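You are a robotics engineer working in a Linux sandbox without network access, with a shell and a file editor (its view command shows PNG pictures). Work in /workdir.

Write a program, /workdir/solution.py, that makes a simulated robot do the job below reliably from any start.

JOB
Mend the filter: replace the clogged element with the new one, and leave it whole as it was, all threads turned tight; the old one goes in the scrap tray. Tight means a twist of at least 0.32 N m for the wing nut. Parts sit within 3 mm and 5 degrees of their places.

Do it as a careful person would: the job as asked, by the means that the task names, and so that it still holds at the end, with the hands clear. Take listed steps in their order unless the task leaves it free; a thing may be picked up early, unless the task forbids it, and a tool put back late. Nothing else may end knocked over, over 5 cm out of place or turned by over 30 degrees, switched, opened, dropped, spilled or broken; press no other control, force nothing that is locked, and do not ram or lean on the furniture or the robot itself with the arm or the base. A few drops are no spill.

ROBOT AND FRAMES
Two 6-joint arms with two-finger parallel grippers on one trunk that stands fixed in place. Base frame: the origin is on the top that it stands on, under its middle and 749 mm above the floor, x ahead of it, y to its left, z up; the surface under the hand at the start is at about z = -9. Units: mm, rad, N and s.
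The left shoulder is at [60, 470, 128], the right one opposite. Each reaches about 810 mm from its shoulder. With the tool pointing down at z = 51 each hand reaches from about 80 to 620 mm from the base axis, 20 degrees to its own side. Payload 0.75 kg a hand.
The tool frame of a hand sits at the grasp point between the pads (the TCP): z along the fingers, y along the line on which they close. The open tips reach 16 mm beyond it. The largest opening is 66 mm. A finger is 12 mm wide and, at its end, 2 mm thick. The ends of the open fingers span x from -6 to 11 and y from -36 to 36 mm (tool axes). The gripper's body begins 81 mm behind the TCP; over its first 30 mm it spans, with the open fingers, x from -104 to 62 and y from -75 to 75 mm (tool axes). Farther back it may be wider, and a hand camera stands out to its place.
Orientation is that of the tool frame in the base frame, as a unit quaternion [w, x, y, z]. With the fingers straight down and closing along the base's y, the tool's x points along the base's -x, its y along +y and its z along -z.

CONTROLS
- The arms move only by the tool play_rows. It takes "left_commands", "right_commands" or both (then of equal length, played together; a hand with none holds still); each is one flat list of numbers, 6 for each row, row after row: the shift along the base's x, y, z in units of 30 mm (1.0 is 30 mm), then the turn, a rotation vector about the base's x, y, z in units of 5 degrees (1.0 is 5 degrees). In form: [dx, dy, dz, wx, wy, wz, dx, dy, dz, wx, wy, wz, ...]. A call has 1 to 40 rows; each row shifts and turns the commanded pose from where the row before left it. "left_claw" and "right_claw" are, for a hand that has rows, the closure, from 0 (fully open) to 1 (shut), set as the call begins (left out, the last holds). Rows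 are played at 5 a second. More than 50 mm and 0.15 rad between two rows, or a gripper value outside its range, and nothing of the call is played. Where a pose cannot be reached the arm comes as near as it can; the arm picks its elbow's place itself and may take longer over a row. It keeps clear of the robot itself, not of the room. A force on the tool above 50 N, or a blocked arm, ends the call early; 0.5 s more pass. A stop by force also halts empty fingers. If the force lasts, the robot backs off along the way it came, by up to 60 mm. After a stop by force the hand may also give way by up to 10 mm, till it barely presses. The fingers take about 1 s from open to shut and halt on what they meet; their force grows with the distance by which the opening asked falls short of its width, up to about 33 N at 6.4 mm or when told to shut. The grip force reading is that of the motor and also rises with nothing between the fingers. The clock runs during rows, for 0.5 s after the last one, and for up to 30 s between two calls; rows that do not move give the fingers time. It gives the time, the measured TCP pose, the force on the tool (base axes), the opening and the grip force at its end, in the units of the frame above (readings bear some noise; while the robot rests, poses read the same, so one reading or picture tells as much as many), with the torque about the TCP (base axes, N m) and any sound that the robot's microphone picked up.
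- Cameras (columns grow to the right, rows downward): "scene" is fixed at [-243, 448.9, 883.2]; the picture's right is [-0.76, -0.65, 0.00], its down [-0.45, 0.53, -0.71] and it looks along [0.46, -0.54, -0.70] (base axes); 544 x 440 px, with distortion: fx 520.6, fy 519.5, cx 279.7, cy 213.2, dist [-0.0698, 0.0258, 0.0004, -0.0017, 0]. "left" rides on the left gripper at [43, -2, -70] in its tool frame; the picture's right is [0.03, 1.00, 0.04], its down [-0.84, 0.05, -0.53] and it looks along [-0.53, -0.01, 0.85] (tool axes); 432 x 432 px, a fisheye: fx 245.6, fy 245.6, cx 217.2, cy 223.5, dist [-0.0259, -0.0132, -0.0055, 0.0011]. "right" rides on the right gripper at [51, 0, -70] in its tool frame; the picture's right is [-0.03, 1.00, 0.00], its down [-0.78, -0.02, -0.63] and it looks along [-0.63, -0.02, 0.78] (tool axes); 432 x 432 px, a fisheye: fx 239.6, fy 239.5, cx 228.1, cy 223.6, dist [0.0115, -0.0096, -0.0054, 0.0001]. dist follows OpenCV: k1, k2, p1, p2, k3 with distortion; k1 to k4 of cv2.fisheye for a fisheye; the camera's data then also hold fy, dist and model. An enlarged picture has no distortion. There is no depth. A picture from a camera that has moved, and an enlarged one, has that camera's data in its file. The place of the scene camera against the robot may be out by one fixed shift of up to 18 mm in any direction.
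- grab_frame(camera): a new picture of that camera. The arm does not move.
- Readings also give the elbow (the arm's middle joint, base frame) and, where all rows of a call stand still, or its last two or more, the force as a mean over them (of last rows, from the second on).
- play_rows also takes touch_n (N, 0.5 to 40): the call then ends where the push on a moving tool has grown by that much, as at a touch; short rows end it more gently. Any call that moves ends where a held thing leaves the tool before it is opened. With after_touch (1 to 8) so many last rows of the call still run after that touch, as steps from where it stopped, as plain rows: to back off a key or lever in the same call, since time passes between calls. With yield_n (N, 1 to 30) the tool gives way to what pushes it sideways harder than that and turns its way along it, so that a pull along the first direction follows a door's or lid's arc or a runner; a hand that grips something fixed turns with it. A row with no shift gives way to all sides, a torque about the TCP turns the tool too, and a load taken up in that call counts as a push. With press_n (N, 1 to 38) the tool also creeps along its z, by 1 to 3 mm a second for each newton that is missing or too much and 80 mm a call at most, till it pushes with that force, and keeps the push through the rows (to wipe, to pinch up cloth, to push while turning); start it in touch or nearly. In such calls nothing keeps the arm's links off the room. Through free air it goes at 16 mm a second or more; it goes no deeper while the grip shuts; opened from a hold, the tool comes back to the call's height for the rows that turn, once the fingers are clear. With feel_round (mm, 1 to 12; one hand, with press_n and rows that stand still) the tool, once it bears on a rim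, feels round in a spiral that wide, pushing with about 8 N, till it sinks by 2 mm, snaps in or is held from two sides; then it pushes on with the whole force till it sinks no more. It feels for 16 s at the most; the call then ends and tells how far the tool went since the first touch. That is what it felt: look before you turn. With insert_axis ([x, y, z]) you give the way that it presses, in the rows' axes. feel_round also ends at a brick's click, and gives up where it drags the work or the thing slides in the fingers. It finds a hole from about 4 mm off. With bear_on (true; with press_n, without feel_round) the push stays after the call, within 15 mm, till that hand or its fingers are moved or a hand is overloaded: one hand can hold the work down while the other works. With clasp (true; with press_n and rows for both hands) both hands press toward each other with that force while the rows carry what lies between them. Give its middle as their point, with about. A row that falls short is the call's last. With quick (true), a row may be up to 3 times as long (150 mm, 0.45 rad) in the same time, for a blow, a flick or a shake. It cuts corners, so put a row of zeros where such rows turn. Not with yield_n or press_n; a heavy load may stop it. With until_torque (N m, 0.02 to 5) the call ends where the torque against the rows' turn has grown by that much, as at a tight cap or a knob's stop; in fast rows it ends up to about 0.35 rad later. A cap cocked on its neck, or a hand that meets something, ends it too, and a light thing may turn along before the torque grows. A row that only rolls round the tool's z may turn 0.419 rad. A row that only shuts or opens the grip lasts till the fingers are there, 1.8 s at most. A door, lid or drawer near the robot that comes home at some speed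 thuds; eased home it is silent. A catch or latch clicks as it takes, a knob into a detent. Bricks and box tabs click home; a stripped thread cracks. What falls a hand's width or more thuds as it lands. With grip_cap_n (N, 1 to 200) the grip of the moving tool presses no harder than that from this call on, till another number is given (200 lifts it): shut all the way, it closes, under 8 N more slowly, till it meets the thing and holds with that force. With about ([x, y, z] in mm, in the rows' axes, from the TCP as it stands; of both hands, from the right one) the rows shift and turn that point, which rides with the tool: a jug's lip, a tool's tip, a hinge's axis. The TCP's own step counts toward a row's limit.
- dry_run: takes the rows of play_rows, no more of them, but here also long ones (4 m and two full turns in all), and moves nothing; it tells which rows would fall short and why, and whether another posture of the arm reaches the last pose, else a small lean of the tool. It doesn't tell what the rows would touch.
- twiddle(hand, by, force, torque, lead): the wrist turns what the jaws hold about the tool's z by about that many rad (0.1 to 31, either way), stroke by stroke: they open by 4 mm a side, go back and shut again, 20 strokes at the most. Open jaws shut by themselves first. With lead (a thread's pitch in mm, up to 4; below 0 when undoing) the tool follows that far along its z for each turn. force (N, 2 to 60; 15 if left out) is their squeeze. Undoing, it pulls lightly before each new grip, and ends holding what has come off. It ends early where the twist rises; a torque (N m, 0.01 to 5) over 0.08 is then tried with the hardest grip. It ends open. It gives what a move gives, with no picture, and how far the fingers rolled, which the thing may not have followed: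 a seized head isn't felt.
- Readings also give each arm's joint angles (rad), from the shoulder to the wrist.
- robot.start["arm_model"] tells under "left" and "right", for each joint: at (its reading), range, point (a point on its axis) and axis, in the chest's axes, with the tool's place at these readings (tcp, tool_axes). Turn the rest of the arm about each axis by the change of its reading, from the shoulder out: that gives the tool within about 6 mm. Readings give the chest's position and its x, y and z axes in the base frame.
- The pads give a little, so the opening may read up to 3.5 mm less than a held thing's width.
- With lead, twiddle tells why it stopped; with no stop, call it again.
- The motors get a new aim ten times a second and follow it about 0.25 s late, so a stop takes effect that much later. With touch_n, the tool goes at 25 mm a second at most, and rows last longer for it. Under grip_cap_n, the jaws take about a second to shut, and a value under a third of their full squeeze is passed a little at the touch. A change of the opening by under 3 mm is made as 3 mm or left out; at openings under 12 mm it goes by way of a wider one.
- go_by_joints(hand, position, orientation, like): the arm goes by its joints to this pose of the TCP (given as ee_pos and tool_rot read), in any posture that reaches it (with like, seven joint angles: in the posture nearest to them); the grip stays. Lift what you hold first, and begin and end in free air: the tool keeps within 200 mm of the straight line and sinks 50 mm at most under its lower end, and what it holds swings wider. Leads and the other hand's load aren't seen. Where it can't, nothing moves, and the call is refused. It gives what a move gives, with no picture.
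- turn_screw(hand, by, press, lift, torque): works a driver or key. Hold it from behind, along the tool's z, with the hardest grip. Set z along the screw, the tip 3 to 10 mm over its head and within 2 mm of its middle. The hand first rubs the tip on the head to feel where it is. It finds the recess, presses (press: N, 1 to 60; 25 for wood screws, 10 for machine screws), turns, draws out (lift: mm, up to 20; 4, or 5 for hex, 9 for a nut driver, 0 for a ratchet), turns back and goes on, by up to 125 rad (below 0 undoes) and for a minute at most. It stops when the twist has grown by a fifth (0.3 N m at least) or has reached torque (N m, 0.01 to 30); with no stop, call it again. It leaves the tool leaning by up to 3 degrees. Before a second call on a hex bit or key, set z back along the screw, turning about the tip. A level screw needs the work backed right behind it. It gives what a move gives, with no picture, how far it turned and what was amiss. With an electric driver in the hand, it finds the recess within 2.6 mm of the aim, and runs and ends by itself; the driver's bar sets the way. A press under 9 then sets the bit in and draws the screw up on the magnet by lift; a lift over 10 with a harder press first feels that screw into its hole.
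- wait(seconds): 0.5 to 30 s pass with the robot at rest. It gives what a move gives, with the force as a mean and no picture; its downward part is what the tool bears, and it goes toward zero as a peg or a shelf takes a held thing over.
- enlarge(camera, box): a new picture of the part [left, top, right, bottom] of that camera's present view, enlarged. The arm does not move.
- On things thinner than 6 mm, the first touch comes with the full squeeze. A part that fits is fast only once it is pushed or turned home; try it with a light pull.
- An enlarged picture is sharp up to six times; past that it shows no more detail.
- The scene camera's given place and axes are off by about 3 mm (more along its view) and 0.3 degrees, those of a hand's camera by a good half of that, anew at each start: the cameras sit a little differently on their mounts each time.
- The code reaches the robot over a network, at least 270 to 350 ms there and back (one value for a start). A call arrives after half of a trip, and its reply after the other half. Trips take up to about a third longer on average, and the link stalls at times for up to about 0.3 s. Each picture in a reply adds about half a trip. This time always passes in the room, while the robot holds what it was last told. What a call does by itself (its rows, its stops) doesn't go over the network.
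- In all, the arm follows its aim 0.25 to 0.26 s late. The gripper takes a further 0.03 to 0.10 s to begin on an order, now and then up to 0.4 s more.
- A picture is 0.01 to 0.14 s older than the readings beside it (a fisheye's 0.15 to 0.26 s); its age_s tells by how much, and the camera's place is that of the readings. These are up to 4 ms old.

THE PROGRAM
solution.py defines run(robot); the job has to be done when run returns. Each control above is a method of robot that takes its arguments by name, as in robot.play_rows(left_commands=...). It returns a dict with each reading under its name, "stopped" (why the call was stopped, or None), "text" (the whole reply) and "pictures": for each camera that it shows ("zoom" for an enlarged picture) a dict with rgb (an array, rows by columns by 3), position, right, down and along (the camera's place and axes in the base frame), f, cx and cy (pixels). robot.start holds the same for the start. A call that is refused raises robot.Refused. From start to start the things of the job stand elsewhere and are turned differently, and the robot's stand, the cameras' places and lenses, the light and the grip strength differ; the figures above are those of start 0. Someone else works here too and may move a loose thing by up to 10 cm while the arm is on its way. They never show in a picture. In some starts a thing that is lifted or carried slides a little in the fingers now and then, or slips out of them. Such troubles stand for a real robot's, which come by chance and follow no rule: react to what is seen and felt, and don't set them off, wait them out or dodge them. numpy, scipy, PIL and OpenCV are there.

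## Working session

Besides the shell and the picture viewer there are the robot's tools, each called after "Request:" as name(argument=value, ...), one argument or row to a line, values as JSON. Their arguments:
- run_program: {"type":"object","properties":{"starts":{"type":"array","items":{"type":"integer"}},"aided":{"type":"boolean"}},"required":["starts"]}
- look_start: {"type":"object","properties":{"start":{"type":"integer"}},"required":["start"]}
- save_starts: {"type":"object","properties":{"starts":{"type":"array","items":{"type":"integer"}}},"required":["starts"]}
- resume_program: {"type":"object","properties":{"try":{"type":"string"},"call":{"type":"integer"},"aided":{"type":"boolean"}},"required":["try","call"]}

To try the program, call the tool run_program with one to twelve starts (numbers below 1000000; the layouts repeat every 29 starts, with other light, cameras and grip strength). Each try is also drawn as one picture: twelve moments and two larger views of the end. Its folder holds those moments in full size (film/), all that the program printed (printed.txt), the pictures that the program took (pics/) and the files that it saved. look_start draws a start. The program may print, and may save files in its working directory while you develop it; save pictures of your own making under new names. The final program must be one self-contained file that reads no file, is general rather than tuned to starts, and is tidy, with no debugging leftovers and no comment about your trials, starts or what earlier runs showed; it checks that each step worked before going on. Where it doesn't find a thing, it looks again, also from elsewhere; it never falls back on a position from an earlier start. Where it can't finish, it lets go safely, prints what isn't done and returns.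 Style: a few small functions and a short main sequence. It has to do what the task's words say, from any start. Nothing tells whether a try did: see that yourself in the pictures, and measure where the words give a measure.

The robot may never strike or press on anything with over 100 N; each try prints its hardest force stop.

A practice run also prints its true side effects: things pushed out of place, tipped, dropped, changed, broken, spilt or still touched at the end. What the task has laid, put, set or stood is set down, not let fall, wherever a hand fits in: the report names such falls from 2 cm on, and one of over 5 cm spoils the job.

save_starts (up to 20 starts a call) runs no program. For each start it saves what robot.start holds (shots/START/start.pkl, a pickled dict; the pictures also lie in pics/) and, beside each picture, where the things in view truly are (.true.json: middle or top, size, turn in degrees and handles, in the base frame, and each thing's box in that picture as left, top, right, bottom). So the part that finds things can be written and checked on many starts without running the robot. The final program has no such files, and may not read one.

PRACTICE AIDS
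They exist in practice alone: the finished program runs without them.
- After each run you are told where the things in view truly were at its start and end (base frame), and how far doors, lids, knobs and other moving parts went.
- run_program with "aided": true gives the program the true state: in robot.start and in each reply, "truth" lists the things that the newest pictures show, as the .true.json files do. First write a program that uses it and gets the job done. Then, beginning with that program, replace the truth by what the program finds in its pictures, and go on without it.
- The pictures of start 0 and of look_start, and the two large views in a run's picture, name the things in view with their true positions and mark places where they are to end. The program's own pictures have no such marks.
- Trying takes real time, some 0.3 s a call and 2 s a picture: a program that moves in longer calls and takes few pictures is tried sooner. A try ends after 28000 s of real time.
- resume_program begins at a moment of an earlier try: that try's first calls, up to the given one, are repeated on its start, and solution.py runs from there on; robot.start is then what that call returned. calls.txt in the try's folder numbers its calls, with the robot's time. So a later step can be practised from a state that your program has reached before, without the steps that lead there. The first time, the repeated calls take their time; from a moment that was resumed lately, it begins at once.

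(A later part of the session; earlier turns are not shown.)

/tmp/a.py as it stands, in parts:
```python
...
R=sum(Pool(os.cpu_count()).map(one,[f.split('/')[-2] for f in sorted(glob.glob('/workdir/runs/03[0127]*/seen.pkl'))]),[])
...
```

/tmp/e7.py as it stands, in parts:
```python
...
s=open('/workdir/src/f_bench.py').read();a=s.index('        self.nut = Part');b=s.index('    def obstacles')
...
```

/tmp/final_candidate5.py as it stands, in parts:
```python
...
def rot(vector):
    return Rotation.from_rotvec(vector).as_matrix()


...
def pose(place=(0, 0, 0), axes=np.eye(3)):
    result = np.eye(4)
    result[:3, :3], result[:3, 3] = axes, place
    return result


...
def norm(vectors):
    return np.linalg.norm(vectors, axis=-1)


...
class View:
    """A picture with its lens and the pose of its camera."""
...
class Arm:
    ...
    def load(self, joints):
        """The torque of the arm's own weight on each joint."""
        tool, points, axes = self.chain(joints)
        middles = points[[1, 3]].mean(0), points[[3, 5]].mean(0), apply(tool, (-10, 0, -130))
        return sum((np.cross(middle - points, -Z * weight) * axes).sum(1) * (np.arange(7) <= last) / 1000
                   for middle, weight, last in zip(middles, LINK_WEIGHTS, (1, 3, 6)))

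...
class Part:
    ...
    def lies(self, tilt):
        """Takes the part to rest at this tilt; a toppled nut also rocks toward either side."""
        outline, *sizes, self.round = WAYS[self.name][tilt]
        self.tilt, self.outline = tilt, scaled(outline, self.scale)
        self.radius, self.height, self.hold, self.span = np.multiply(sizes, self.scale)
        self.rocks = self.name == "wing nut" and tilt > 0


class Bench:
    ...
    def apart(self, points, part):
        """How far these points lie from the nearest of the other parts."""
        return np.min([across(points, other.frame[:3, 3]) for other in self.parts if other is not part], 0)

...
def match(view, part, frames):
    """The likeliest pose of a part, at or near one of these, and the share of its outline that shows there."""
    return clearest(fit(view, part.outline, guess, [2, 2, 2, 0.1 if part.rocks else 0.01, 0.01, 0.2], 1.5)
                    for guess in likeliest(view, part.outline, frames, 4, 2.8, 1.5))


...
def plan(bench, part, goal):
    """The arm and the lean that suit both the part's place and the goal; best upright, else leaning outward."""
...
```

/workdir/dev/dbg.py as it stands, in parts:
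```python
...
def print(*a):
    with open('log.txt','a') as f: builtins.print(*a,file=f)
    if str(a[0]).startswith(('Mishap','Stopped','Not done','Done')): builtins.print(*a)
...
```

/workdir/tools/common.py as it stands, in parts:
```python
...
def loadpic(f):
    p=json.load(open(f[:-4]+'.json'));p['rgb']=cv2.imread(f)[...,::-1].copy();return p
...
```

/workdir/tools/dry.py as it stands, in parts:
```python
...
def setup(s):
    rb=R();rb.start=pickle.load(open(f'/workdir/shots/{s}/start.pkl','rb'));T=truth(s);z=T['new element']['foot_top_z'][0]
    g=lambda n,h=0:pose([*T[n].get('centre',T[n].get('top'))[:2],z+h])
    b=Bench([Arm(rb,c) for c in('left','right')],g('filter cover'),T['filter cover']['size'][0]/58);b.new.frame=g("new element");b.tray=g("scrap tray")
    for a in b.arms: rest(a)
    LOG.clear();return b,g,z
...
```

View /workdir/runs/051_start194/film.png

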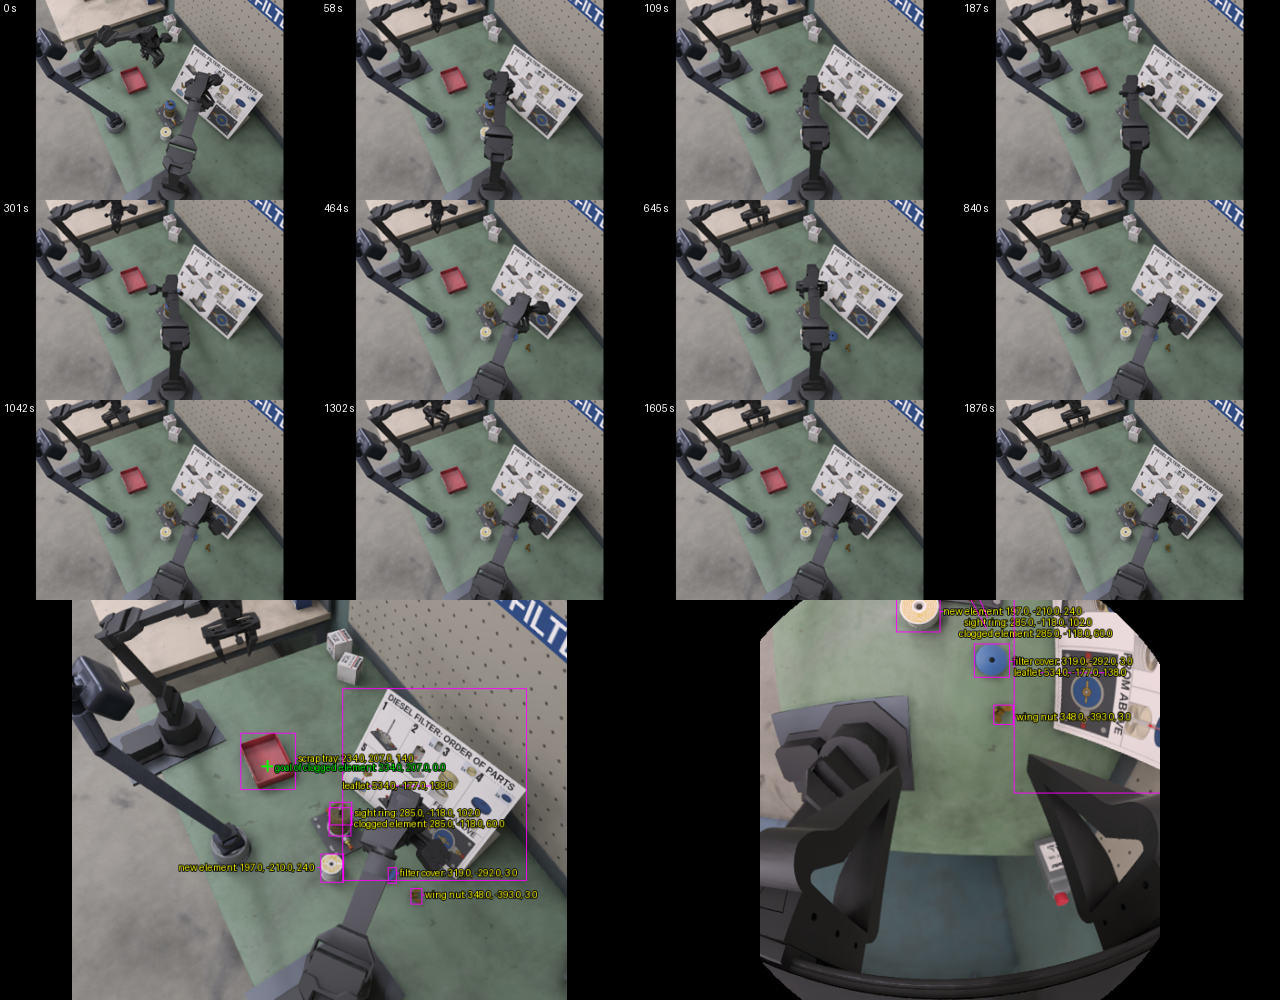

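View /workdir/runs/051_start198/film.png

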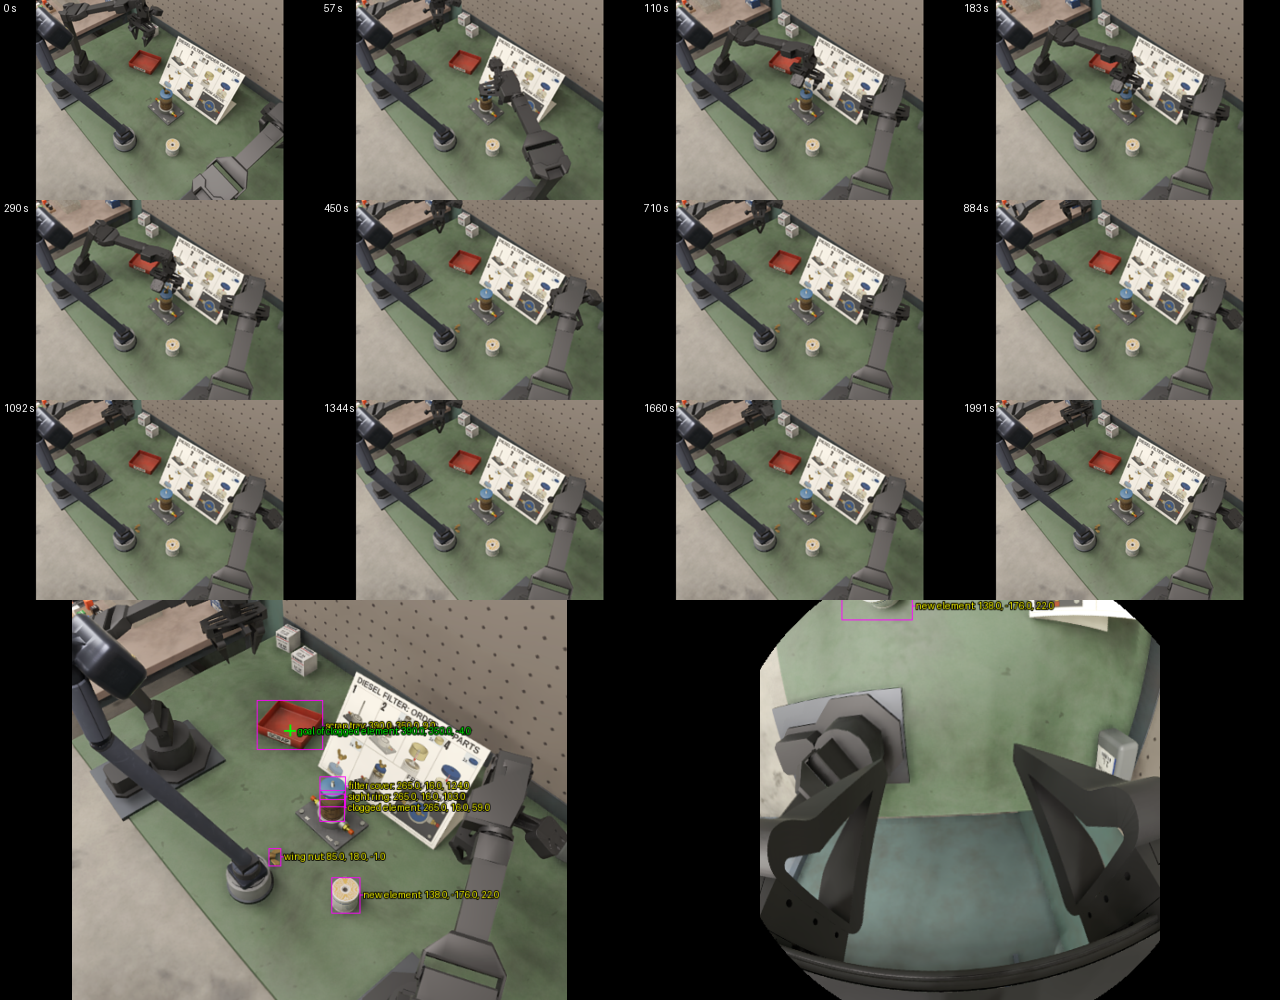

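```bash
cd /workdir; ls runs/051_start194/pics | wc -l; ls runs/051_start194/pics | grep png | tr '\n' ' ' | cut -c1-3000; echo; awk '{print $1,$2,$4}' runs/051_start194/calls.txt | sed -n 215,300p | tr '\n' ';'
```

```text
1168
000_left.png 000_right.png 000_scene.png 005_zoom.png 007_zoom.png 010_zoom.png 012_zoom.png 015_zoom.png 017_zoom.png 020_zoom.png 022_zoom.png 028_zoom.png 031_zoom.png 033_zoom.png 036_zoom.png 038_zoom.png 041_zoom.png 046_left.png 049_right.png 050_zoom.png 053_zoom.png 058_right.png 065_zoom.png 075_zoom.png 084_zoom.png 094_zoom.png 1001_left.png 1002_zoom.png 1003_zoom.png 1004_zoom.png 1005_zoom.png 1006_zoom.png 1007_zoom.png 1008_zoom.png 1009_zoom.png 1013_left.png 1014_zoom.png 1015_zoom.png 1016_zoom.png 1017_zoom.png 1018_zoom.png 1019_zoom.png 1020_zoom.png 1021_zoom.png 1026_left.png 1027_zoom.png 1028_zoom.png 1029_zoom.png 1030_zoom.png 1031_zoom.png 1032_zoom.png 1033_zoom.png 1034_zoom.png 104_zoom.png 117_zoom.png 126_zoom.png 135_zoom.png 145_zoom.png 155_zoom.png 164_zoom.png 169_zoom.png 189_zoom.png 195_right.png 199_zoom.png 201_zoom.png 226_zoom.png 231_right.png 232_zoom.png 233_zoom.png 234_zoom.png 235_zoom.png 236_zoom.png 237_zoom.png 238_zoom.png 239_zoom.png 243_right.png 244_zoom.png 245_zoom.png 247_zoom.png 248_zoom.png 249_zoom.png 250_zoom.png 251_zoom.png 252_zoom.png 256_right.png 257_zoom.png 258_zoom.png 259_zoom.png 260_zoom.png 262_zoom.png 263_zoom.png 264_zoom.png 265_zoom.png 269_right.png 270_zoom.png 271_zoom.png 272_zoom.png 273_zoom.png 274_zoom.png 276_zoom.png 277_zoom.png 278_zoom.png 283_right.png 284_zoom.png 285_zoom.png 286_zoom.png 287_zoom.png 288_zoom.png 290_zoom.png 291_zoom.png 292_zoom.png 294_left.png 295_zoom.png 296_zoom.png 297_zoom.png 298_zoom.png 299_zoom.png 300_zoom.png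 301_zoom.png 302_zoom.png 306_left.png 307_zoom.png 309_zoom.png 310_zoom.png 311_zoom.png 312_zoom.png 313_zoom.png 314_zoom.png 315_zoom.png 319_left.png 320_zoom.png 321_zoom.png 322_zoom.png 323_zoom.png 324_zoom.png 325_zoom.png 327_zoom.png 328_zoom.png 332_left.png 333_zoom.png 334_zoom.png 335_zoom.png 336_zoom.png 337_zoom.png 338_zoom.png 339_zoom.png 340_zoom.png 346_left.png 347_zoom.png 348_zoom.png 349_zoom.png 350_zoom.png 351_zoom.png 352_zoom.png 353_zoom.png 354_zoom.png 365_zoom.png 369_right.png 370_zoom.png 371_zoom.png 372_zoom.png 373_zoom.png 374_zoom.png 375_zoom.png 376_zoom.png 377_zoom.png 381_right.png 382_zoom.png 383_zoom.png 384_zoom.png 385_zoom.png 387_zoom.png 388_zoom.png 389_zoom.png 390_zoom.png 394_right.png 395_zoom.png 396_zoom.png 397_zoom.png 398_zoom.png 399_zoom.png 400_zoom.png 401_zoom.png 402_zoom.png 407_right.png 408_zoom.png 409_zoom.png 410_zoom.png 411_zoom.png 412_zoom.png 413_zoom.png 414_zoom.png 415_zoom.png 420_right.png 421_zoom.png 422_zoom.png 423_zoom.png 424_zoom.png 425_zoom.png 426_zoom.png 428_zoom.png 429_zoom.png 433_left.png 434_zoom.png 435_zoom.png 436_zoom.png 437_zoom.png 438_zoom.png 439_zoom.png 440_zoom.png 441_zoom.png 445_left.png 446_zoom.png 447_zoom.png 448_zoom.png 449_zoom.png 450_zoom.png 451_zoom.png 453_zoom.png 454_zoom.png 458_left.png 459_zoom.png 460_zoom.png 461_zoom.png 462_zoom.png 463_zoom.png 464_zoom.png 465_zoo

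215 456.9 go_by_joints;216 458.4 play_rows;217 458.6 grab_frame;218 459.6 enlarge;219 461.1 enlarge;220 462.6 enlarge;221 464.1 enlarge;222 465.6 enlarge;223 467.1 enlarge;224 468.6 enlarge;225 470.0 enlarge;226 479.5 play_rows;227 480.5 go_by_joints;228 481.9 play_rows;229 482.2 grab_frame;230 483.2 enlarge;231 484.7 enlarge;232 486.2 enlarge;233 487.8 enlarge;234 489.3 enlarge;235 490.9 enlarge;236 492.4 enlarge;237 493.9 enlarge;238 503.9 play_rows;239 506.5 play_rows;240 507.5 go_by_joints;241 509.0 play_rows;242 509.3 grab_frame;243 510.1 enlarge;244 511.6 enlarge;245 513.1 enlarge;246 514.5 enlarge;247 516.0 enlarge;248 517.6 enlarge;249 519.0 enlarge;250 520.5 enlarge;251 523.0 play_rows;252 523.4 grab_frame;253 524.4 enlarge;254 526.0 enlarge;255 527.7 enlarge;256 529.2 enlarge;257 530.7 enlarge;258 532.3 enlarge;259 533.8 enlarge;260 535.3 enlarge;261 540.1 play_rows;262 541.1 go_by_joints;263 542.5 play_rows;264 542.8 grab_frame;265 543.9 enlarge;266 545.6 enlarge;267 547.3 enlarge;268 548.8 enlarge;269 550.3 enlarge;270 552.0 enlarge;271 553.5 enlarge;272 555.0 enlarge;273 562.1 play_rows;274 563.1 go_by_joints;275 564.6 play_rows;276 564.9 grab_frame;277 565.9 enlarge;278 567.4 enlarge;279 569.1 enlarge;280 570.6 enlarge;281 572.1 enlarge;282 573.7 enlarge;283 575.2 enlarge;284 576.8 enlarge;285 586.3 play_rows;286 587.3 go_by_joints;287 588.7 play_rows;288 589.0 grab_frame;289 590.1 enlarge;290 591.8 enlarge;291 593.6 enlarge;292 595.2 enlarge;293 596.7 enlarge;294 598.2 enlarge;295 599.7 enlarge;296 601.2 enlarge;297 611.3 play_rows;298 613.9 play_rows;299 614.9 go_by_joints;300 616.4 play_rows;
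```

```bash
cd /workdir; cat tools/common.py; cat tools/mont.py; cat tools/rec.py; cat tools/cand.py; cat runs/051_start194/pics/232_zoom.json; cd runs/051_start194/pics; python3 ../../../tools/mont.py /tmp/m.png 9 0.33 231_right.png 23[2-9]_zoom.png 243_right.png 24[4-9]_zoom.png 25[0-2]_zoom.png 256_right.png 25[7-9]_zoom.png 26[0-5]_zoom.png 269_right.png 27[0-8]_zoom.png 283_right.png 28[4-9]_zoom.png 29[0-2]_zoom.png
```

```text
import sys,pickle,glob,os,json
for f in sorted(glob.glob('/workdir/src/*.py')): exec(compile(open(f).read(),f,'exec'))
np.set_printoptions(precision=2,suppress=True,linewidth=190)
def draw(view,k=2,label=''):
    im=cv2.resize(np.array(view.lens['rgb']),None,fx=k,fy=k,interpolation=cv2.INTER_CUBIC)
    if hasattr(view,'dbg'):
        px,n,o,c,s=view.dbg
        for p,nn,oo,cc,ss in zip(px,n,o,c,s):
            q=(p+nn*ss+.5)*k-.5
            if np.abs(q).max()<5000: cv2.circle(im,tuple(np.round(q).astype(int)),1,(0,255,0) if cc>.3 and abs(oo-ss)<1.2 else (255,0,0),-1)
    cv2.putText(im,label,(4,14),0,.5,(255,255,0),1)
    return im
def montage(ims,cols,out='/workdir/v/m.png'):
    h=max(i.shape[0] for i in ims);w=max(i.shape[1] for i in ims)
    W=np.zeros((h*((len(ims)+cols-1)//cols),w*cols,3),np.uint8)
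    for k,i in enumerate(ims): W[h*(k//cols):h*(k//cols)+i.shape[0],w*(k%cols):w*(k%cols)+i.shape[1]]=i
    cv2.imwrite(out,W[...,::-1])
def loadpic(f):
    p=json.load(open(f[:-4]+'.json'));p['rgb']=cv2.imread(f)[...,::-1].copy();return p
def joint(views,outl,G,keys,F,widths,shared=False,gsig=3,psig=[50,50,50,1,1,1],group=None,anchor=None):
    """outl(i,eye,g) ; optimise dims G[keys] and poses F"""
    n=len(F);K=len(keys)
    for width in widths:
        H=np.zeros((K+6*n,)*2);b=np.zeros(K+6*n);E=[]
        for i,v in enumerate(views):
            j=0 if shared else group[i] if group else i;fr=F[j];eye=apply(inv(fr),v.camera[:3,3])
            P,T,C=outl(i,eye,G);px=v.project(apply(fr,P));nr=unit(v.project(apply(fr,P+.1*T))-px)[:,::-1]*[-1,1]
            J=[((v.project(apply(fr,outl(i,eye,{**G,k:G[k]+1e-4})[0]))-px)*nr).sum(1) for k in keys]+[((v.project(apply(fr@step_pose(s),P))-px)*nr).sum(1) for s in np.eye(6)*1e-4]
            J=np.transpose(J)/1e-4;o,c=edge_offsets(v,px,nr,C,max(width,1.5));w=c/(1+(o/(.7*width))**2)**2
            ix=np.r_[:K,K+6*j:K+6*j+6];H[np.ix_(ix,ix)]+=J.T*w@J;b[ix]+=J.T@(w*o);E+=list(np.abs(o[c>.5]));v.dbg=px,nr,o,c,0*o
        if anchor: b[K:]-=np.concatenate([step_of(inv(a)@f)/np.square(psig) for a,f in zip(anchor,F)])
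        s=np.linalg.solve(H+np.diag(1/np.square(np.r_[[gsig]*K,np.tile(psig,n)])),b)
        for k,x in zip(keys,s):G[k]+=x
        for j in range(n):F[j]=F[j]@step_pose(s[K+6*j:K+6*j+6])
    print('median px',np.median(E).round(3),{k:round(float(v),2) for k,v in G.items()})

def readpose(r,side):
    w,x,y,z=r[side+'_tool_rot']
    return pose(r[side+'_ee_pos'],Rotation.from_quat([x,y,z,w]).as_matrix())
def loadseen(run):
    out=[]
    with open(glob.glob(f'/workdir/runs/{run}/seen.pkl')[0],'rb') as f:
        while 1:
            try: d=pickle.load(f)
            except EOFError: return out
            d['lens']['rgb']=cv2.imdecode(d['lens']['rgb'],1);out.append(d)
def viewof(d):
    v=View(d['lens'],d['gains']);v.camera=d['camera'];return v
def loadmoves(run):
    out=[]
    with open(glob.glob(f'/workdir/runs/{run}/moves.pkl')[0],'rb') as f:
        while 1:
            try: out.append(pickle.load(f))
            except EOFError: return out
def partof(d,way=None):
    b=Bench([],d.get('base',pose()),d['scale']);p=[p for p in b.parts if p.name==d['name']][0]
    w=d.get('way',0) if way is None else way;p.lies(w if w not in(1,2) else 102 if p is b.nut else 90*w);return p
def loadviews(run):
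    out=[]
    with open(f'/workdir/runs/{run}/views.pkl','rb') as f:
        while 1:
            try: d=pickle.load(f)
            except EOFError: return out
            d['lens']['rgb']=cv2.imdecode(d['lens']['rgb'],1);out.append(d)
import sys
from PIL import Image,ImageDraw
out=sys.argv[1]; cols=int(sys.argv[2]); sc=float(sys.argv[3]); fs=sys.argv[4:]
ims=[Image.open(f).convert('RGB') for f in fs]
ims=[i.resize((int(i.width*sc),int(i.height*sc)),Image.LANCZOS) for i in ims]
w=max(i.width for i in ims);h=max(i.height for i in ims)
W=Image.new('RGB',(w*cols,h*((len(ims)+cols-1)//cols)))
for k,(i,f) in enumerate(zip(ims,fs)):
    ImageDraw.Draw(i).text((3,3),'/'.join(f.split('/')[-3:]).replace('pics/',''),fill=(255,255,0))
    W.paste(i,(w*(k%cols),h*(k//cols)))
W.save(out)
from common import *
import common,time
def lw(arm,part,view,guess,fits,m): print(['%.2f'%max(f[1] for f in fits if f[2]==j) for j in WAYS[part.name]],end=' ')
common.log_way=lw
class A:
    def look(s,p): return s.v
a=A();rs=np.random.RandomState(0)
for run,idx in (('028_start26',(30,31,57,64)),('028_start27',(69,71,78)),('028_start25',(105,106,121)),('027_start5',(132,)),('027_start9',(48,))):
    S=loadseen(run)
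    for i in idx:
        d=S[i];a.v=viewof(d);p=partof(d,0);g=pose([*(d['frame'][:2,3]+unit(rs.randn(2))*.55*p.radius),d['base'][2,3]]);t=time.time()
        print(run,i,d['name'],d['way'],end=' ');fr,sh,k=recognise(a,p,g,.8*p.radius);print(k,(fr-d['frame'])[:3,3],'%.1fs'%(time.time()-t))
from common import *
import collections
R=collections.defaultdict(list);ims=[]
for run in sys.argv[1:]:
    for d in loadviews(run)[::2]:
        v=viewof(d);b=Bench([],d['base'],d['scale'])
        for p in b.parts:
            f=d['frames'][p.name];px=v.project(f[:3,3])
            if b.on_stud(f) or across(f[:3,3],v.camera[:3,3])>390 or px.min()<25 or px.max()>405: continue
            C=list(candidates(b,p,v));e=[across(c[:3,3],f[:3,3]) for c in C];R[p.name].append('%d:%.0f'%(np.argmin(e),min(e)) if min(e)<60 else 'x')
            if min(e)>=60 and len(ims)<40:
                im=draw(v,1,p.name);cv2.circle(im,tuple(px.astype(int)),14,(0,255,255),1)
                for c in C: cv2.circle(im,tuple(v.project(c[:3,3]+Z*p.height/2).astype(int)),6,(255,0,255),1)
                ims.append(im)
for k in R: print('  ',k,*R[k])
if ims: montage(ims[::1+len(ims)//4][:3],3)
{"position": [199.4, -385.0, 407.1], "right": [-0.4084, 0.9124, 0.0288], "down": [0.7441, 0.3145, 0.5894], "along": [0.5287, 0.2622, -0.8073], "f": 1161.7, "cx": 152.5, "cy": 589.5, "age_s": 0.197}
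```

View /tmp/m.png

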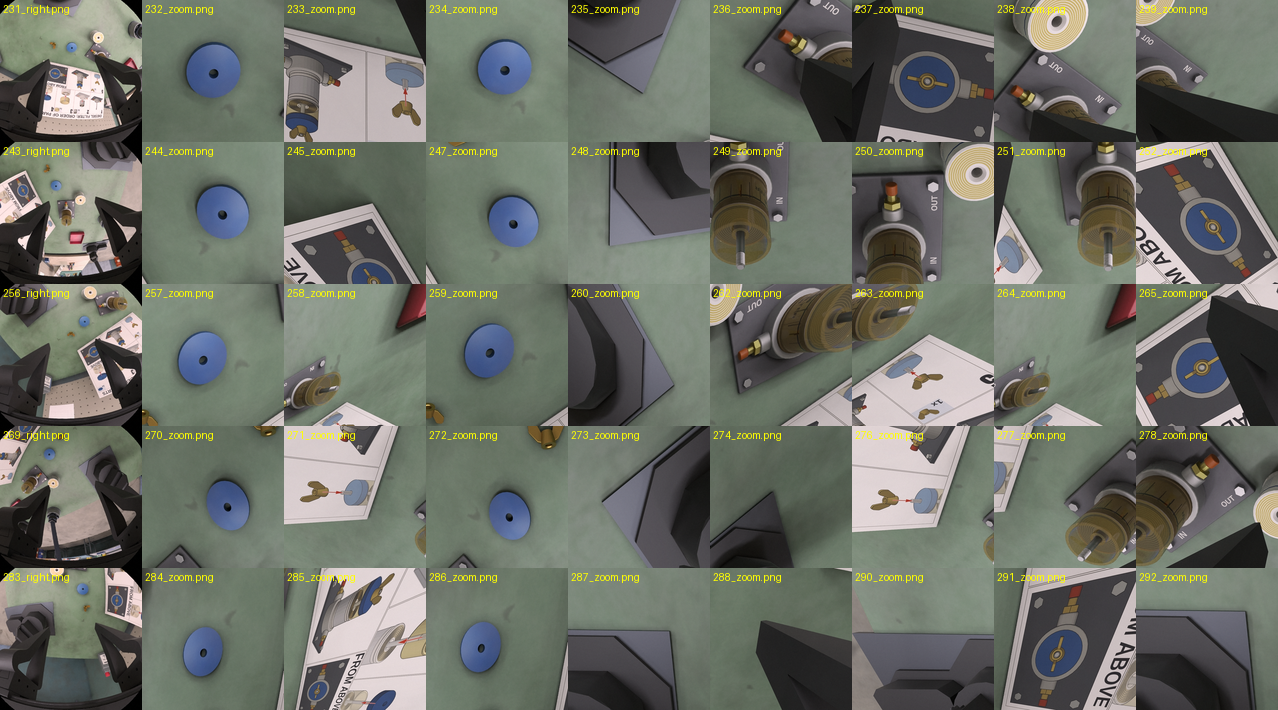

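```bash
cd /workdir/runs/051_start194/pics; python3 ../../../tools/mont.py /tmp/m.png 3 1 189_zoom.png 195_right.png 231_right.png; cd /workdir/tools; python3 - <<'E'
from common import *
for n in ('189_zoom','232_zoom'):
    p=loadpic(f'/workdir/runs/051_start194/pics/{n}.png');v=View(p);h=len(p['rgb'])/2
    d=v.camera[:3,:3]@[(h-p['cx'])/p['f'],(h-p['cy'])/p['f'],1];e=v.camera[:3,3];print(n,e+d*(5-e[2])/d[2])
E
awk '{print $1,$2,$4}' /workdir/runs/051_start194/calls.txt | sed -n 178,216p | tr '\n' ';'
```

```text
189_zoom [ 317.53 -327.12    5.  ]
232_zoom [ 307.33 -299.78    5.  ]
178 393.2 play_rows;179 394.2 go_by_joints;180 395.7 play_rows;181 398.3 play_rows;182 399.7 play_rows;183 401.1 play_rows;184 402.6 play_rows;185 404.0 play_rows;186 408.0 play_rows;187 409.0 go_by_joints;188 410.4 play_rows;189 410.8 enlarge;190 415.5 play_rows;191 416.6 go_by_joints;192 418.0 play_rows;193 418.3 grab_frame;194 419.3 enlarge;195 420.8 enlarge;196 422.5 enlarge;197 424.0 enlarge;198 425.4 enlarge;199 426.9 enlarge;200 428.4 enlarge;201 429.8 enlarge;202 434.6 play_rows;203 435.6 go_by_joints;204 437.1 play_rows;205 437.4 grab_frame;206 438.4 enlarge;207 439.9 enlarge;208 441.5 enlarge;209 442.9 enlarge;210 444.3 enlarge;211 445.9 enlarge;212 447.4 enlarge;213 448.8 enlarge;214 455.9 play_rows;215 456.9 go_by_joints;216 458.4 play_rows;
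```

View /tmp/m.png

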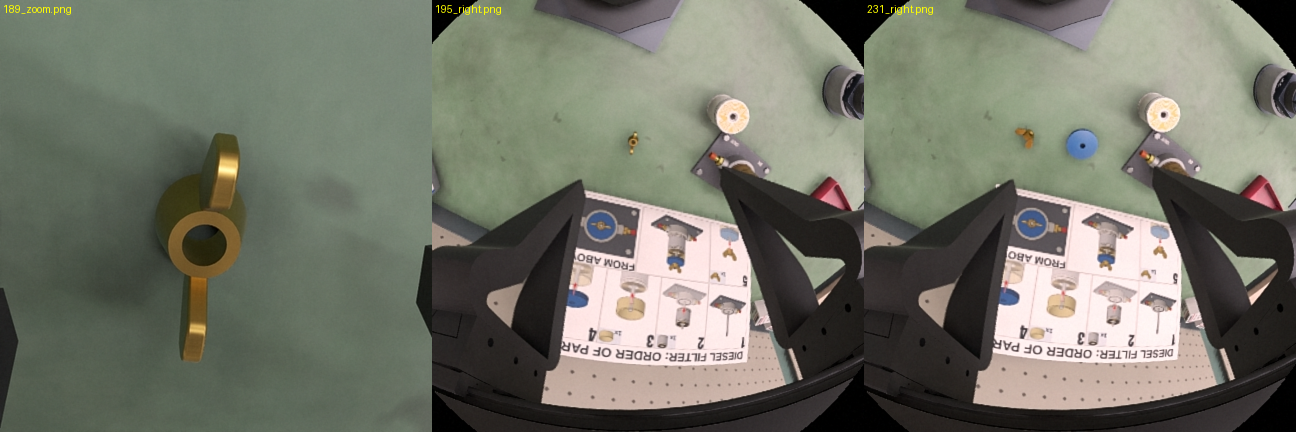

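```bash
cd /workdir; cat tools/mc2.py; cat tools/dry.py; cat dev/dbg.py; cat dev/e13.py; cat dev/e10.py; cat dev/resume.py
```

```text
"""coverage of plan for parts moved from their logged parking spots"""
src=open('/workdir/tools/dry.py').read().split("if __name__")[0];exec(src)
import re,time
rs=np.random.RandomState(1);done=set();k0,kn=map(int,sys.argv[1:3])
for f in sorted(glob.glob('/workdir/runs/0[34]*/log.txt'),reverse=True):
    s=int(f.split('start')[1].split('/')[0].split('_')[0])%29
    if s in done or s%kn!=k0: continue
    spots={}
    for l in open(f):
        m=re.match(r'plan (wing nut|cover|sight ring) .*\] \[(.*)\]',l)
        if m: spots.setdefault(m[1],np.array(m[2].split(),float))
    if len(spots)<3: continue
    done.add(s);b,g,z=setup(s);out=[]
    for p in b.parts[:3]:
        sp=pose([*spots[p.name][:2],z]);t=time.process_time();a,l=plan(b,p,sp);t=time.process_time()-t;p.frame=sp;out.append('%s%.2f'%(a.side[0],l))
    b.old.frame=b.tray;b.new.frame=b.new.seat
    for p in b.parts[2::-1]:
        sp=p.frame
        for k in range(7):
            e=sp[:2,3]+unit(rs.randn(2))*rs.uniform(70,100)*(k>0)
            if np.abs(np.abs(e)-(50,470)).max()<125 or b.apart(np.r_[e,0],p)<75 or norm(e)<90: continue
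            p.frame=pose([*e,z],rot(Z*rs.uniform(0,6.3)))
            for a in b.arms: a.part=None;a.joints=np.array(a.robot.start[a.side+'_joint angles']);rest(a)
            LOG.clear()
            try:
                a,l=plan(b,p,p.seat);pick(b,a,p,l);place(b,a,p,p.seat,l);Q=np.vstack([x[0] for x in LOG]);m=min(clearance(t,TRUNK) for x in LOG for t in x[2]);er=max(x[1] for x in LOG);r=report(p.name[:3]+a.side[0],z)
                if Q[:,5].min()<.25 or Q[:,5].max()>2.2 or m<0 or er>3: out.append('\n   BAD %s %s m%.0f'%(e.round(),r,m))
                elif l<0 or (l and p is b.nut): out.append('%s%d%s%.2f'%(p.name[0],k,e.astype(int),l))
            except Trouble as tr: out.append('\n   FAIL %s %s'%(e.round(),tr))
        p.frame=p.seat
    builtins.print(s,*out,flush=True)
"""ideal-arm dry run of the motions: dry.py job|tip layouts..."""
exec(open('/workdir/tools/common.py').read())
import builtins
print=lambda *a:None
show=log_see=lambda *a:None
LOW=[];LOG=[]
class R:
    def grab_frame(s,**k): pass
Arm.hold_still=lambda s:None
def move(s,target,pace=26.,free=True):
    c=s.course(target,max(pace,20))[0];s.joints=c[-1];LOG.append((c,norm((s.tool-target)[:3,3]),[s.true_pose(q) for q in c]))
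Arm.move=move
Arm.lower=lambda s,t,b=0:s.move(t) or 0
Arm.claw=lambda s,*c:None
see=lambda *a:None
holds=lambda *a:True
check_hold=lambda a,p:a.tool@p.held
def truth(s):
    th={}
    for c in ['scene','right','left']:
        for t in json.load(open(f'/workdir/shots/{s}/pics/000_{c}.true.json'))['things']: th[t['name']]=t
    return th
CORN=np.array([c for b in HAND_BOXES[[0,2]] for c in itertools.product(*b.T)])
def report(tag,z0):
    Q=np.vstack([l[0] for l in LOG]);T=[t for l in LOG for t in l[2]]
    out='%s j6 %.2f..%.2f j5 %.2f j7 %.2f j4 %.2f err %.0f lean %.2f low %.0f mast %.0f'%(tag,Q[:,5].min(),Q[:,5].max(),abs(Q[:,4]).max(),abs(Q[:,6]).max(),Q[:,3].max(),max(l[1] for l in LOG),max(np.arccos(min(1,-t[2,2])) for t in T),min(apply(t,CORN)[:,2].min() for t in T)-z0,min(clearance(t,MAST) for t in T));LOG.clear();return out
def setup(s):
    rb=R();rb.start=pickle.load(open(f'/workdir/shots/{s}/start.pkl','rb'));T=truth(s);z=T['new element']['foot_top_z'][0]
    g=lambda n,h=0:pose([*T[n].get('centre',T[n].get('top'))[:2],z+h])
    b=Bench([Arm(rb,c) for c in('left','right')],g('filter cover'),T['filter cover']['size'][0]/58);b.new.frame=g("new element");b.tray=g("scrap tray")
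    for a in b.arms: rest(a)
    LOG.clear();return b,g,z
if __name__=='__main__':
  for s in map(int,sys.argv[2:]):
    b,g,z=setup(s);out=[]
    if sys.argv[1]=='job':
        for p in b.parts[:3]: p.frame=pose((900,0,0))
        for p,goal in((b.old,g('scrap tray',4)),(b.new,b.new.seat)):
            try: a,l=plan(b,p,goal);pick(b,a,p,l);place(b,a,p,goal,l);out.append(report(a.side[0],z))
            except Trouble as t: out.append(str(t))
        builtins.print(s,*out,sep=' | ')
    else:
        for r in(240,305,370):
          for yaw in(0,3):
            a=b.arms[0];p=b.nut;p.lies(102 if yaw else 50);p.frame=pose(a.shoulder*[1,.6,0]+[250,0,z],rot(Z*yaw))
            free_spot=lambda *x,**k:pose(a.shoulder*[1,1,0]+[r,0,z])
            try: tip_up(b,p);travel(b,a,a.hand(a.home));builtins.print(s,r,yaw,report(a.side,z))
            except Trouble as t: builtins.print(s,r,t);a.part=None

import pickle,builtins
np.set_printoptions(precision=1,suppress=True,linewidth=200)
BLIND=()
SEEN=[];LOW=[];ARMS=[]
def print(*a):
    with open('log.txt','a') as f: builtins.print(*a,file=f)
    if str(a[0]).startswith(('Mishap','Stopped','Not done','Done')): builtins.print(*a)
def show(arm,tag='',ref=None):
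    r=arm.reply;d=arm.side;T=arm.tool
    print(' ',tag,'t%.0f'%r['time'],T[:3,3]-(0 if ref is None else ref[:3,3]),'q7 %.2f lag %.3f'%(arm.joints[6],arm.aim[6]-arm.joints[6]),'Fz',r[d+'_contact_force'][2],'T',arm.twist,'w',arm.width)
def log_see(arm,part,view,guess,frame,share,reach,tilt):
    SEEN.append(1);seat=part.seat;way=part.tilt
    with open('seen.pkl','ab') as f: pickle.dump(dict(name=part.name,lens={**view.lens,'rgb':cv2.imencode('.png',np.asarray(view.lens['rgb'],np.uint8))[1]},gains=arm.gains,camera=view.camera,tool=arm.tool,guess=guess,frame=frame,share=share,reach=reach,tilt=tilt,width=arm.width,seat=seat,scale=BENCH[0].scale,way=way,base=BENCH[0].base),f)
    print('    see%d'%(len(SEEN)-1),part.name+('~%d'%way if way else ''),'%.2f'%share,'d',(frame-guess)[:3,3],'seat',(frame-seat)[:3,3],'tilt',np.degrees(frame[:2,2]),'hand',apply(inv(arm.tool),frame[:3,3]))
_note=Arm.note
def note(self,reply):
    _note(self,reply)
    ex=[l for l in reply['text'].split('\n') if not l.startswith(('left','right','chest','time'))]
    if ex and reply['time']>0: print('TEXT',reply['time'],self.side,*ex)
Arm.note=note
_play=Arm.play
def play(self,aims,**o):
    q0=self.joints;a0=self.aim
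    try: _play(self,aims,**o)
    finally:
        import sys
        names=[];fr=sys._getframe(1)
        while fr and len(names)<4: names.append(fr.f_code.co_name);fr=fr.f_back
        L=sys._getframe(1).f_locals
        with open('moves.pkl','ab') as f: pickle.dump(dict(side=self.side,t=self.reply['time'],q0=q0,a0=a0,q=self.joints,aim=self.aim,bias=self.bias,load=self.load(self.joints),tool=self.tool,target=L.get('target'),course=L.get('course'),leads=L.get('leads'),free=L.get('free'),names=names,F=self.reply[self.side+'_contact_force'],T=self.reply[self.side+'_ft_torque'],w=self.width),f)
Arm.play=play
BENCH=[];_binit=Bench.__init__
def binit(self,*a):
    _binit(self,*a);BENCH.append(self)
def log_way(arm,part,view,guess,fits,marks):
    fr,sh,k=fits[np.argmax(marks)];part.lies(k);log_see(arm,part,view,guess,fr,sh,18,0);part.lies(0)
    print('    ways',['%.2f'%max(f[1] for f in fits if f[2]==j) for j in WAYS[part.name]])
Bench.__init__=binit
_overviews=overviews
def overviews(bench,arm):
    for view in _overviews(bench,arm):
        with open('views.pkl','ab') as f: pickle.dump(dict(lens={**view.lens,'rgb':cv2.imencode('.png',np.asarray(view.lens['rgb'],np.uint8))[1]},gains=arm.gains,camera=view.camera,base=bench.base,scale=bench.scale,t=arm.reply['time'],side=arm.side,frames={p.name:p.frame for p in bench.parts}),f)
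        yield view

def run(robot):
    b=Bench(*survey(robot));find_tray(b);a=b.arms[0];sg=-np.sign(a.shoulder[1])
    def near(r,be):
        g=pose(a.shoulder*[1,1,0]+rot(Z*be*sg)@X*r+Z*b.base[2,3])
        return partial(shift,destination=lambda bench,part:None if norm((part.frame-g)[:2,3])<15 else g)
    try:
        for part,step in ((b.new,find_upright),(b.nut,partial(shift,destination=aside)),(b.nut,near(176,-0.1)),(b.cover,near(172,1.5)),(b.cover,partial(shift,destination=on_seat)),(b.nut,tighten)):
            persist(b,part,step)
    except Trouble as t: print('Stopped',t)
    free_hands(b);take_turn(b,None)
def tr(bench,part,tag):
    arm=bench.arms[0];T={}
    for c in ('scene','left','right'):
        for t in arm.robot.grab_frame(camera=c).get('truth',[]): T[t['name']]=t
    o=[(n,t.get('centre'),t['tilt']) for n,t in T.items() if t.get('tilt',0)>3];print('TRUTH',tag,part.name,o);return o
CNT=[]
def upset(n):
    todo=[1]
    def step(bench,part):
        if todo:
            todo.pop()
            if n==0:
                arm=plan(bench,part,part.frame)[0];pick(bench,arm,part,0);was=free_spot(bench,arm,part,300,420,140)
                travel(bench,arm,arm.hand(was[:3,3]+Z*110,0.3,0)@turn(X*.65));let_go(arm);arm.rise(60)
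            for k in range(n):
                t=part.tilt;part.tilt=90
                if part is bench.nut and len(CNT)%4: part.frame=part.frame@turn(Z*np.pi/2);o=part.outline;part.outline=lying(o,0,0,0,np.pi/2);part.hold=13*part.scale;part.span=43*part.scale;part.rocks=True
                CNT.append(1);tip_up(bench,part)
                part is bench.nut or part.lies(t+90)
            tr(bench,part,'upset')
        find_upright(bench,part);tr(bench,part,'after')
    return step
CNT.append(1)
STEPS=STEPS[:2]+tuple(('x','nut',upset(1)) for _ in range(3))+STEPS[2:4]+(('x','cover',upset(2)),('x','new',upset(1)),('x','ring',upset(1)))+STEPS[4:]
_survey=survey
def survey(robot):
    for c in ('left','right','scene'):
        if c not in robot.start['pictures']: robot.start['pictures'][c]=robot.grab_frame(camera=c)['pictures'][c]
    return _survey(robot)
```

```bash
cd /workdir/runs/051_start198/pics; ls *.png | sort -n | sed -n 30,100p | tr '\n' ' '; python3 - <<'E'
import glob,json,numpy as np
out=[]
for f in sorted(glob.glob('*_zoom.json'),key=lambda s:int(s.split('_')[0])):
    p=json.load(open(f));R=np.array([p['right'],p['down'],p['along']]).T;h=216
    d=R@[(h-p['cx'])/p['f'],(h-p['cy'])/p['f'],1];e=np.array(p['position']);q=e+d*(0-e[2])/d[2]
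    if np.hypot(q[0]-85,q[1]-18)<70: out.append(f[:-5]+'.png')
print(out);open('/tmp/l.txt','w').write(' '.join(out[:18]))
E
python3 ../../../tools/mont.py /tmp/m.png 6 0.5 $(cat /tmp/l.txt)
```

```text
145_zoom.png 156_zoom.png 165_zoom.png 173_zoom.png 184_zoom.png 194_zoom.png 208_zoom.png 213_right.png 214_zoom.png 215_zoom.png 217_zoom.png 218_zoom.png 219_zoom.png 220_zoom.png 224_right.png 225_zoom.png 227_zoom.png 228_zoom.png 229_zoom.png 230_zoom.png 231_zoom.png 236_right.png 237_zoom.png 238_zoom.png 239_zoom.png 240_zoom.png 241_zoom.png 242_zoom.png 247_right.png 248_zoom.png 249_zoom.png 250_zoom.png 251_zoom.png 252_zoom.png 253_zoom.png 259_right.png 260_zoom.png 261_zoom.png 262_zoom.png 263_zoom.png 264_zoom.png 265_zoom.png 267_left.png 268_zoom.png 271_zoom.png 272_zoom.png 273_zoom.png 274_zoom.png 275_zoom.png 276_zoom.png 280_left.png 281_zoom.png 282_zoom.png 283_zoom.png 285_zoom.png 286_zoom.png 287_zoom.png 291_left.png 292_zoom.png 293_zoom.png 294_zoom.png 295_zoom.png 296_zoom.png 298_zoom.png 302_left.png 303_zoom.png 304_zoom.png 305_zoom.png 306_zoom.png 307_zoom.png 308_zoom.png ['268_zoom.png', '303_zoom.png', '391_zoom.png', '406_zoom.png', '408_zoom.png', '479_zoom.png', '513_zoom.png', '599_zoom.png', '632_zoom.png', '634_zoom.png', '703_zoom.png', '718_zoom.png', '720_zoom.png', '789_zoom.png', '822_zoom.png']
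```

View /tmp/m.png

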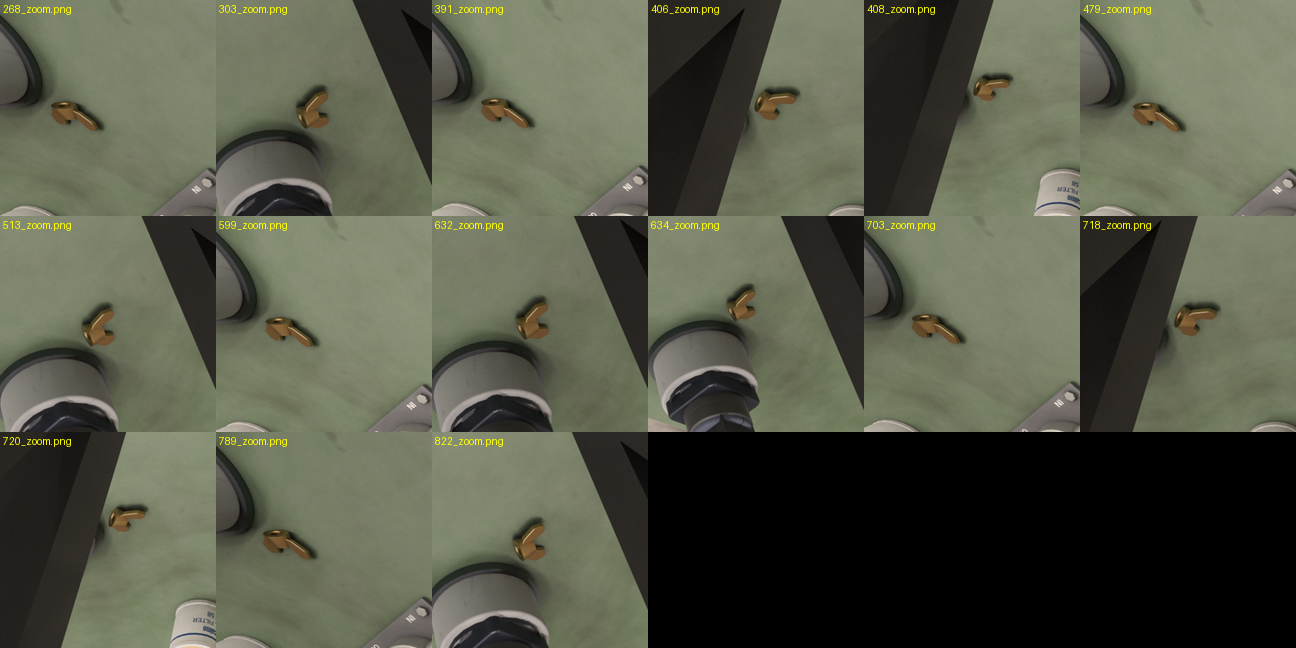

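```bash
cd /workdir; cat > tools/mc3.py <<'E'
"""coverage of plan for a dropped nut: mc3.py k n"""
src=open('/workdir/tools/dry.py').read().split("if __name__")[0];exec(src)
import re,time
take_turn=lambda b,a:a
rs=np.random.RandomState(1);done=set();k0,kn=map(int,sys.argv[1:3])
for f in sorted(glob.glob('/workdir/runs/04[17]*/log.txt')+glob.glob('/workdir/runs/03[35]*/log.txt'),reverse=True):
    s=int(f.split('start')[1].split('/')[0].split('_')[0])%29
    if s in done or s%kn!=k0: continue
    spots={}
    for l in open(f):
        m=re.match(r'plan (wing nut|cover|sight ring) .*\] \[(.*)\]',l)
        if m: spots.setdefault(m[1],np.array(m[2].split(),float))
    if len(spots)<3: continue
    done.add(s);b,g,z=setup(s);p=b.nut;sp=spots[p.name][:2]
    for k in range(16):
        e=b.base[:2,3]+(sp-b.base[:2,3])*rs.uniform(.2,.9)+rs.randn(2)*70
        d=np.abs(e-b.base[:2,3])
        if np.abs(np.abs(e)-(50,470)).max()<125 or b.apart(np.r_[e,0],p)<52 or norm(e)<75: continue
        where='tray' if norm(e-b.tray[:2,3])<80 else 'plate' if d[0]<55 and d[1]<75 else 'table'
        p.frame=pose([*e,z],rot(Z*rs.uniform(0,6.3)));p.lies(102);res=[]
        for rnd in (False,True):
            p.round=rnd
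            try: a,l=plan(b,p,p.frame);res.append('ok');break
            except Trouble: res.append('no')
        builtins.print(s,where,'-'.join(res),e.round(),'mast %.0f filter %.0f new %.0f'%(norm(e),norm(d),norm(e-b.new.frame[:2,3])),'lean %.2f'%l if 'ok' in res else '',flush=True)
E
nproc; cd tools; for k in 0 1 2 3; do OMP_NUM_THREADS=1 timeout 550 python3 mc3.py $k 4 > /tmp/mc3_$k.txt 2>&1 & done; wait; cat /tmp/mc3_?.txt | awk '{print $2,$3}' | sort | uniq -c; grep -h " no" /tmp/mc3_?.txt | head -40
```

```text
2
      6 plate no-ok
     19 plate ok
      3 table no-no
     18 table no-ok
    348 table ok
      6 tray ok
20 plate no-ok [ 236. -176.] mast 294 filter 76 new 52 lean 0.32
20 table no-ok [ 229. -155.] mast 277 filter 67 new 63 lean 0.40
24 plate no-ok [215.  61.] mast 224 filter 67 new 250 lean -0.56
24 plate no-ok [211.  57.] mast 218 filter 68 new 244 lean -0.56
0 table no-ok [ 164. -323.] mast 362 filter 216 new 138 lean -0.16
0 table no-ok [ 198. -369.] mast 419 filter 233 new 175 lean -0.32
8 plate no-ok [ 211. -116.] mast 241 filter 53 new 133 lean 0.48
21 table no-no [ 184. -380.] mast 422 filter 244 new 214 
21 plate no-ok [189. -98.] mast 213 filter 56 new 171 lean -0.56
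25 table no-ok [ 221. -449.] mast 500 filter 283 new 110 lean -0.32
25 plate no-ok [ 267. -240.] mast 359 filter 85 new 150 lean -0.48
1 table no-ok [270. -14.] mast 270 filter 75 new 271 lean -0.56
22 table no-ok [ 93. -19.] mast 95 filter 159 new 301 lean -0.08
18 table no-ok [233. -43.] mast 237 filter 66 new 58 lean 0.32
14 table no-ok [56. 90.] mast 106 filter 145 new 251 lean 0.48
14 table no-ok [85. 58.] mast 103 filter 107 new 209 lean 0.48
14 table no-ok [81. 74.] mast 110 filter 115 new 222 lean 0.00
26 table no-ok [99. 47.] mast 110 filter 93 new 391 lean 0.48
2 table no-ok [360. -67.] mast 366 filter 58 new 178 lean -0.56
2 table no-ok [370. -86.] mast 380 filter 71 new 160 lean -0.56
2 table no-ok [ 191. -362.] mast 410 filter 316 new 200 lean -0.32
10 table no-no [ 181. -451.] mast 486 filter 308 new 277 
11 table no-ok [ 34. -68.] mast 76 filter 180 new 147 lean -0.32
3 table no-ok [ 241. -494.] mast 550 filter 340 new 184 lean -0.32
3 table no-ok [ 227. -530.] mast 576 filter 374 new 218 lean -0.32
3 table no-ok [ 213. -421.] mast 472 filter 265 new 108 lean -0.32
3 table no-no [ 195. -410.] mast 454 filter 255 new 98 
```

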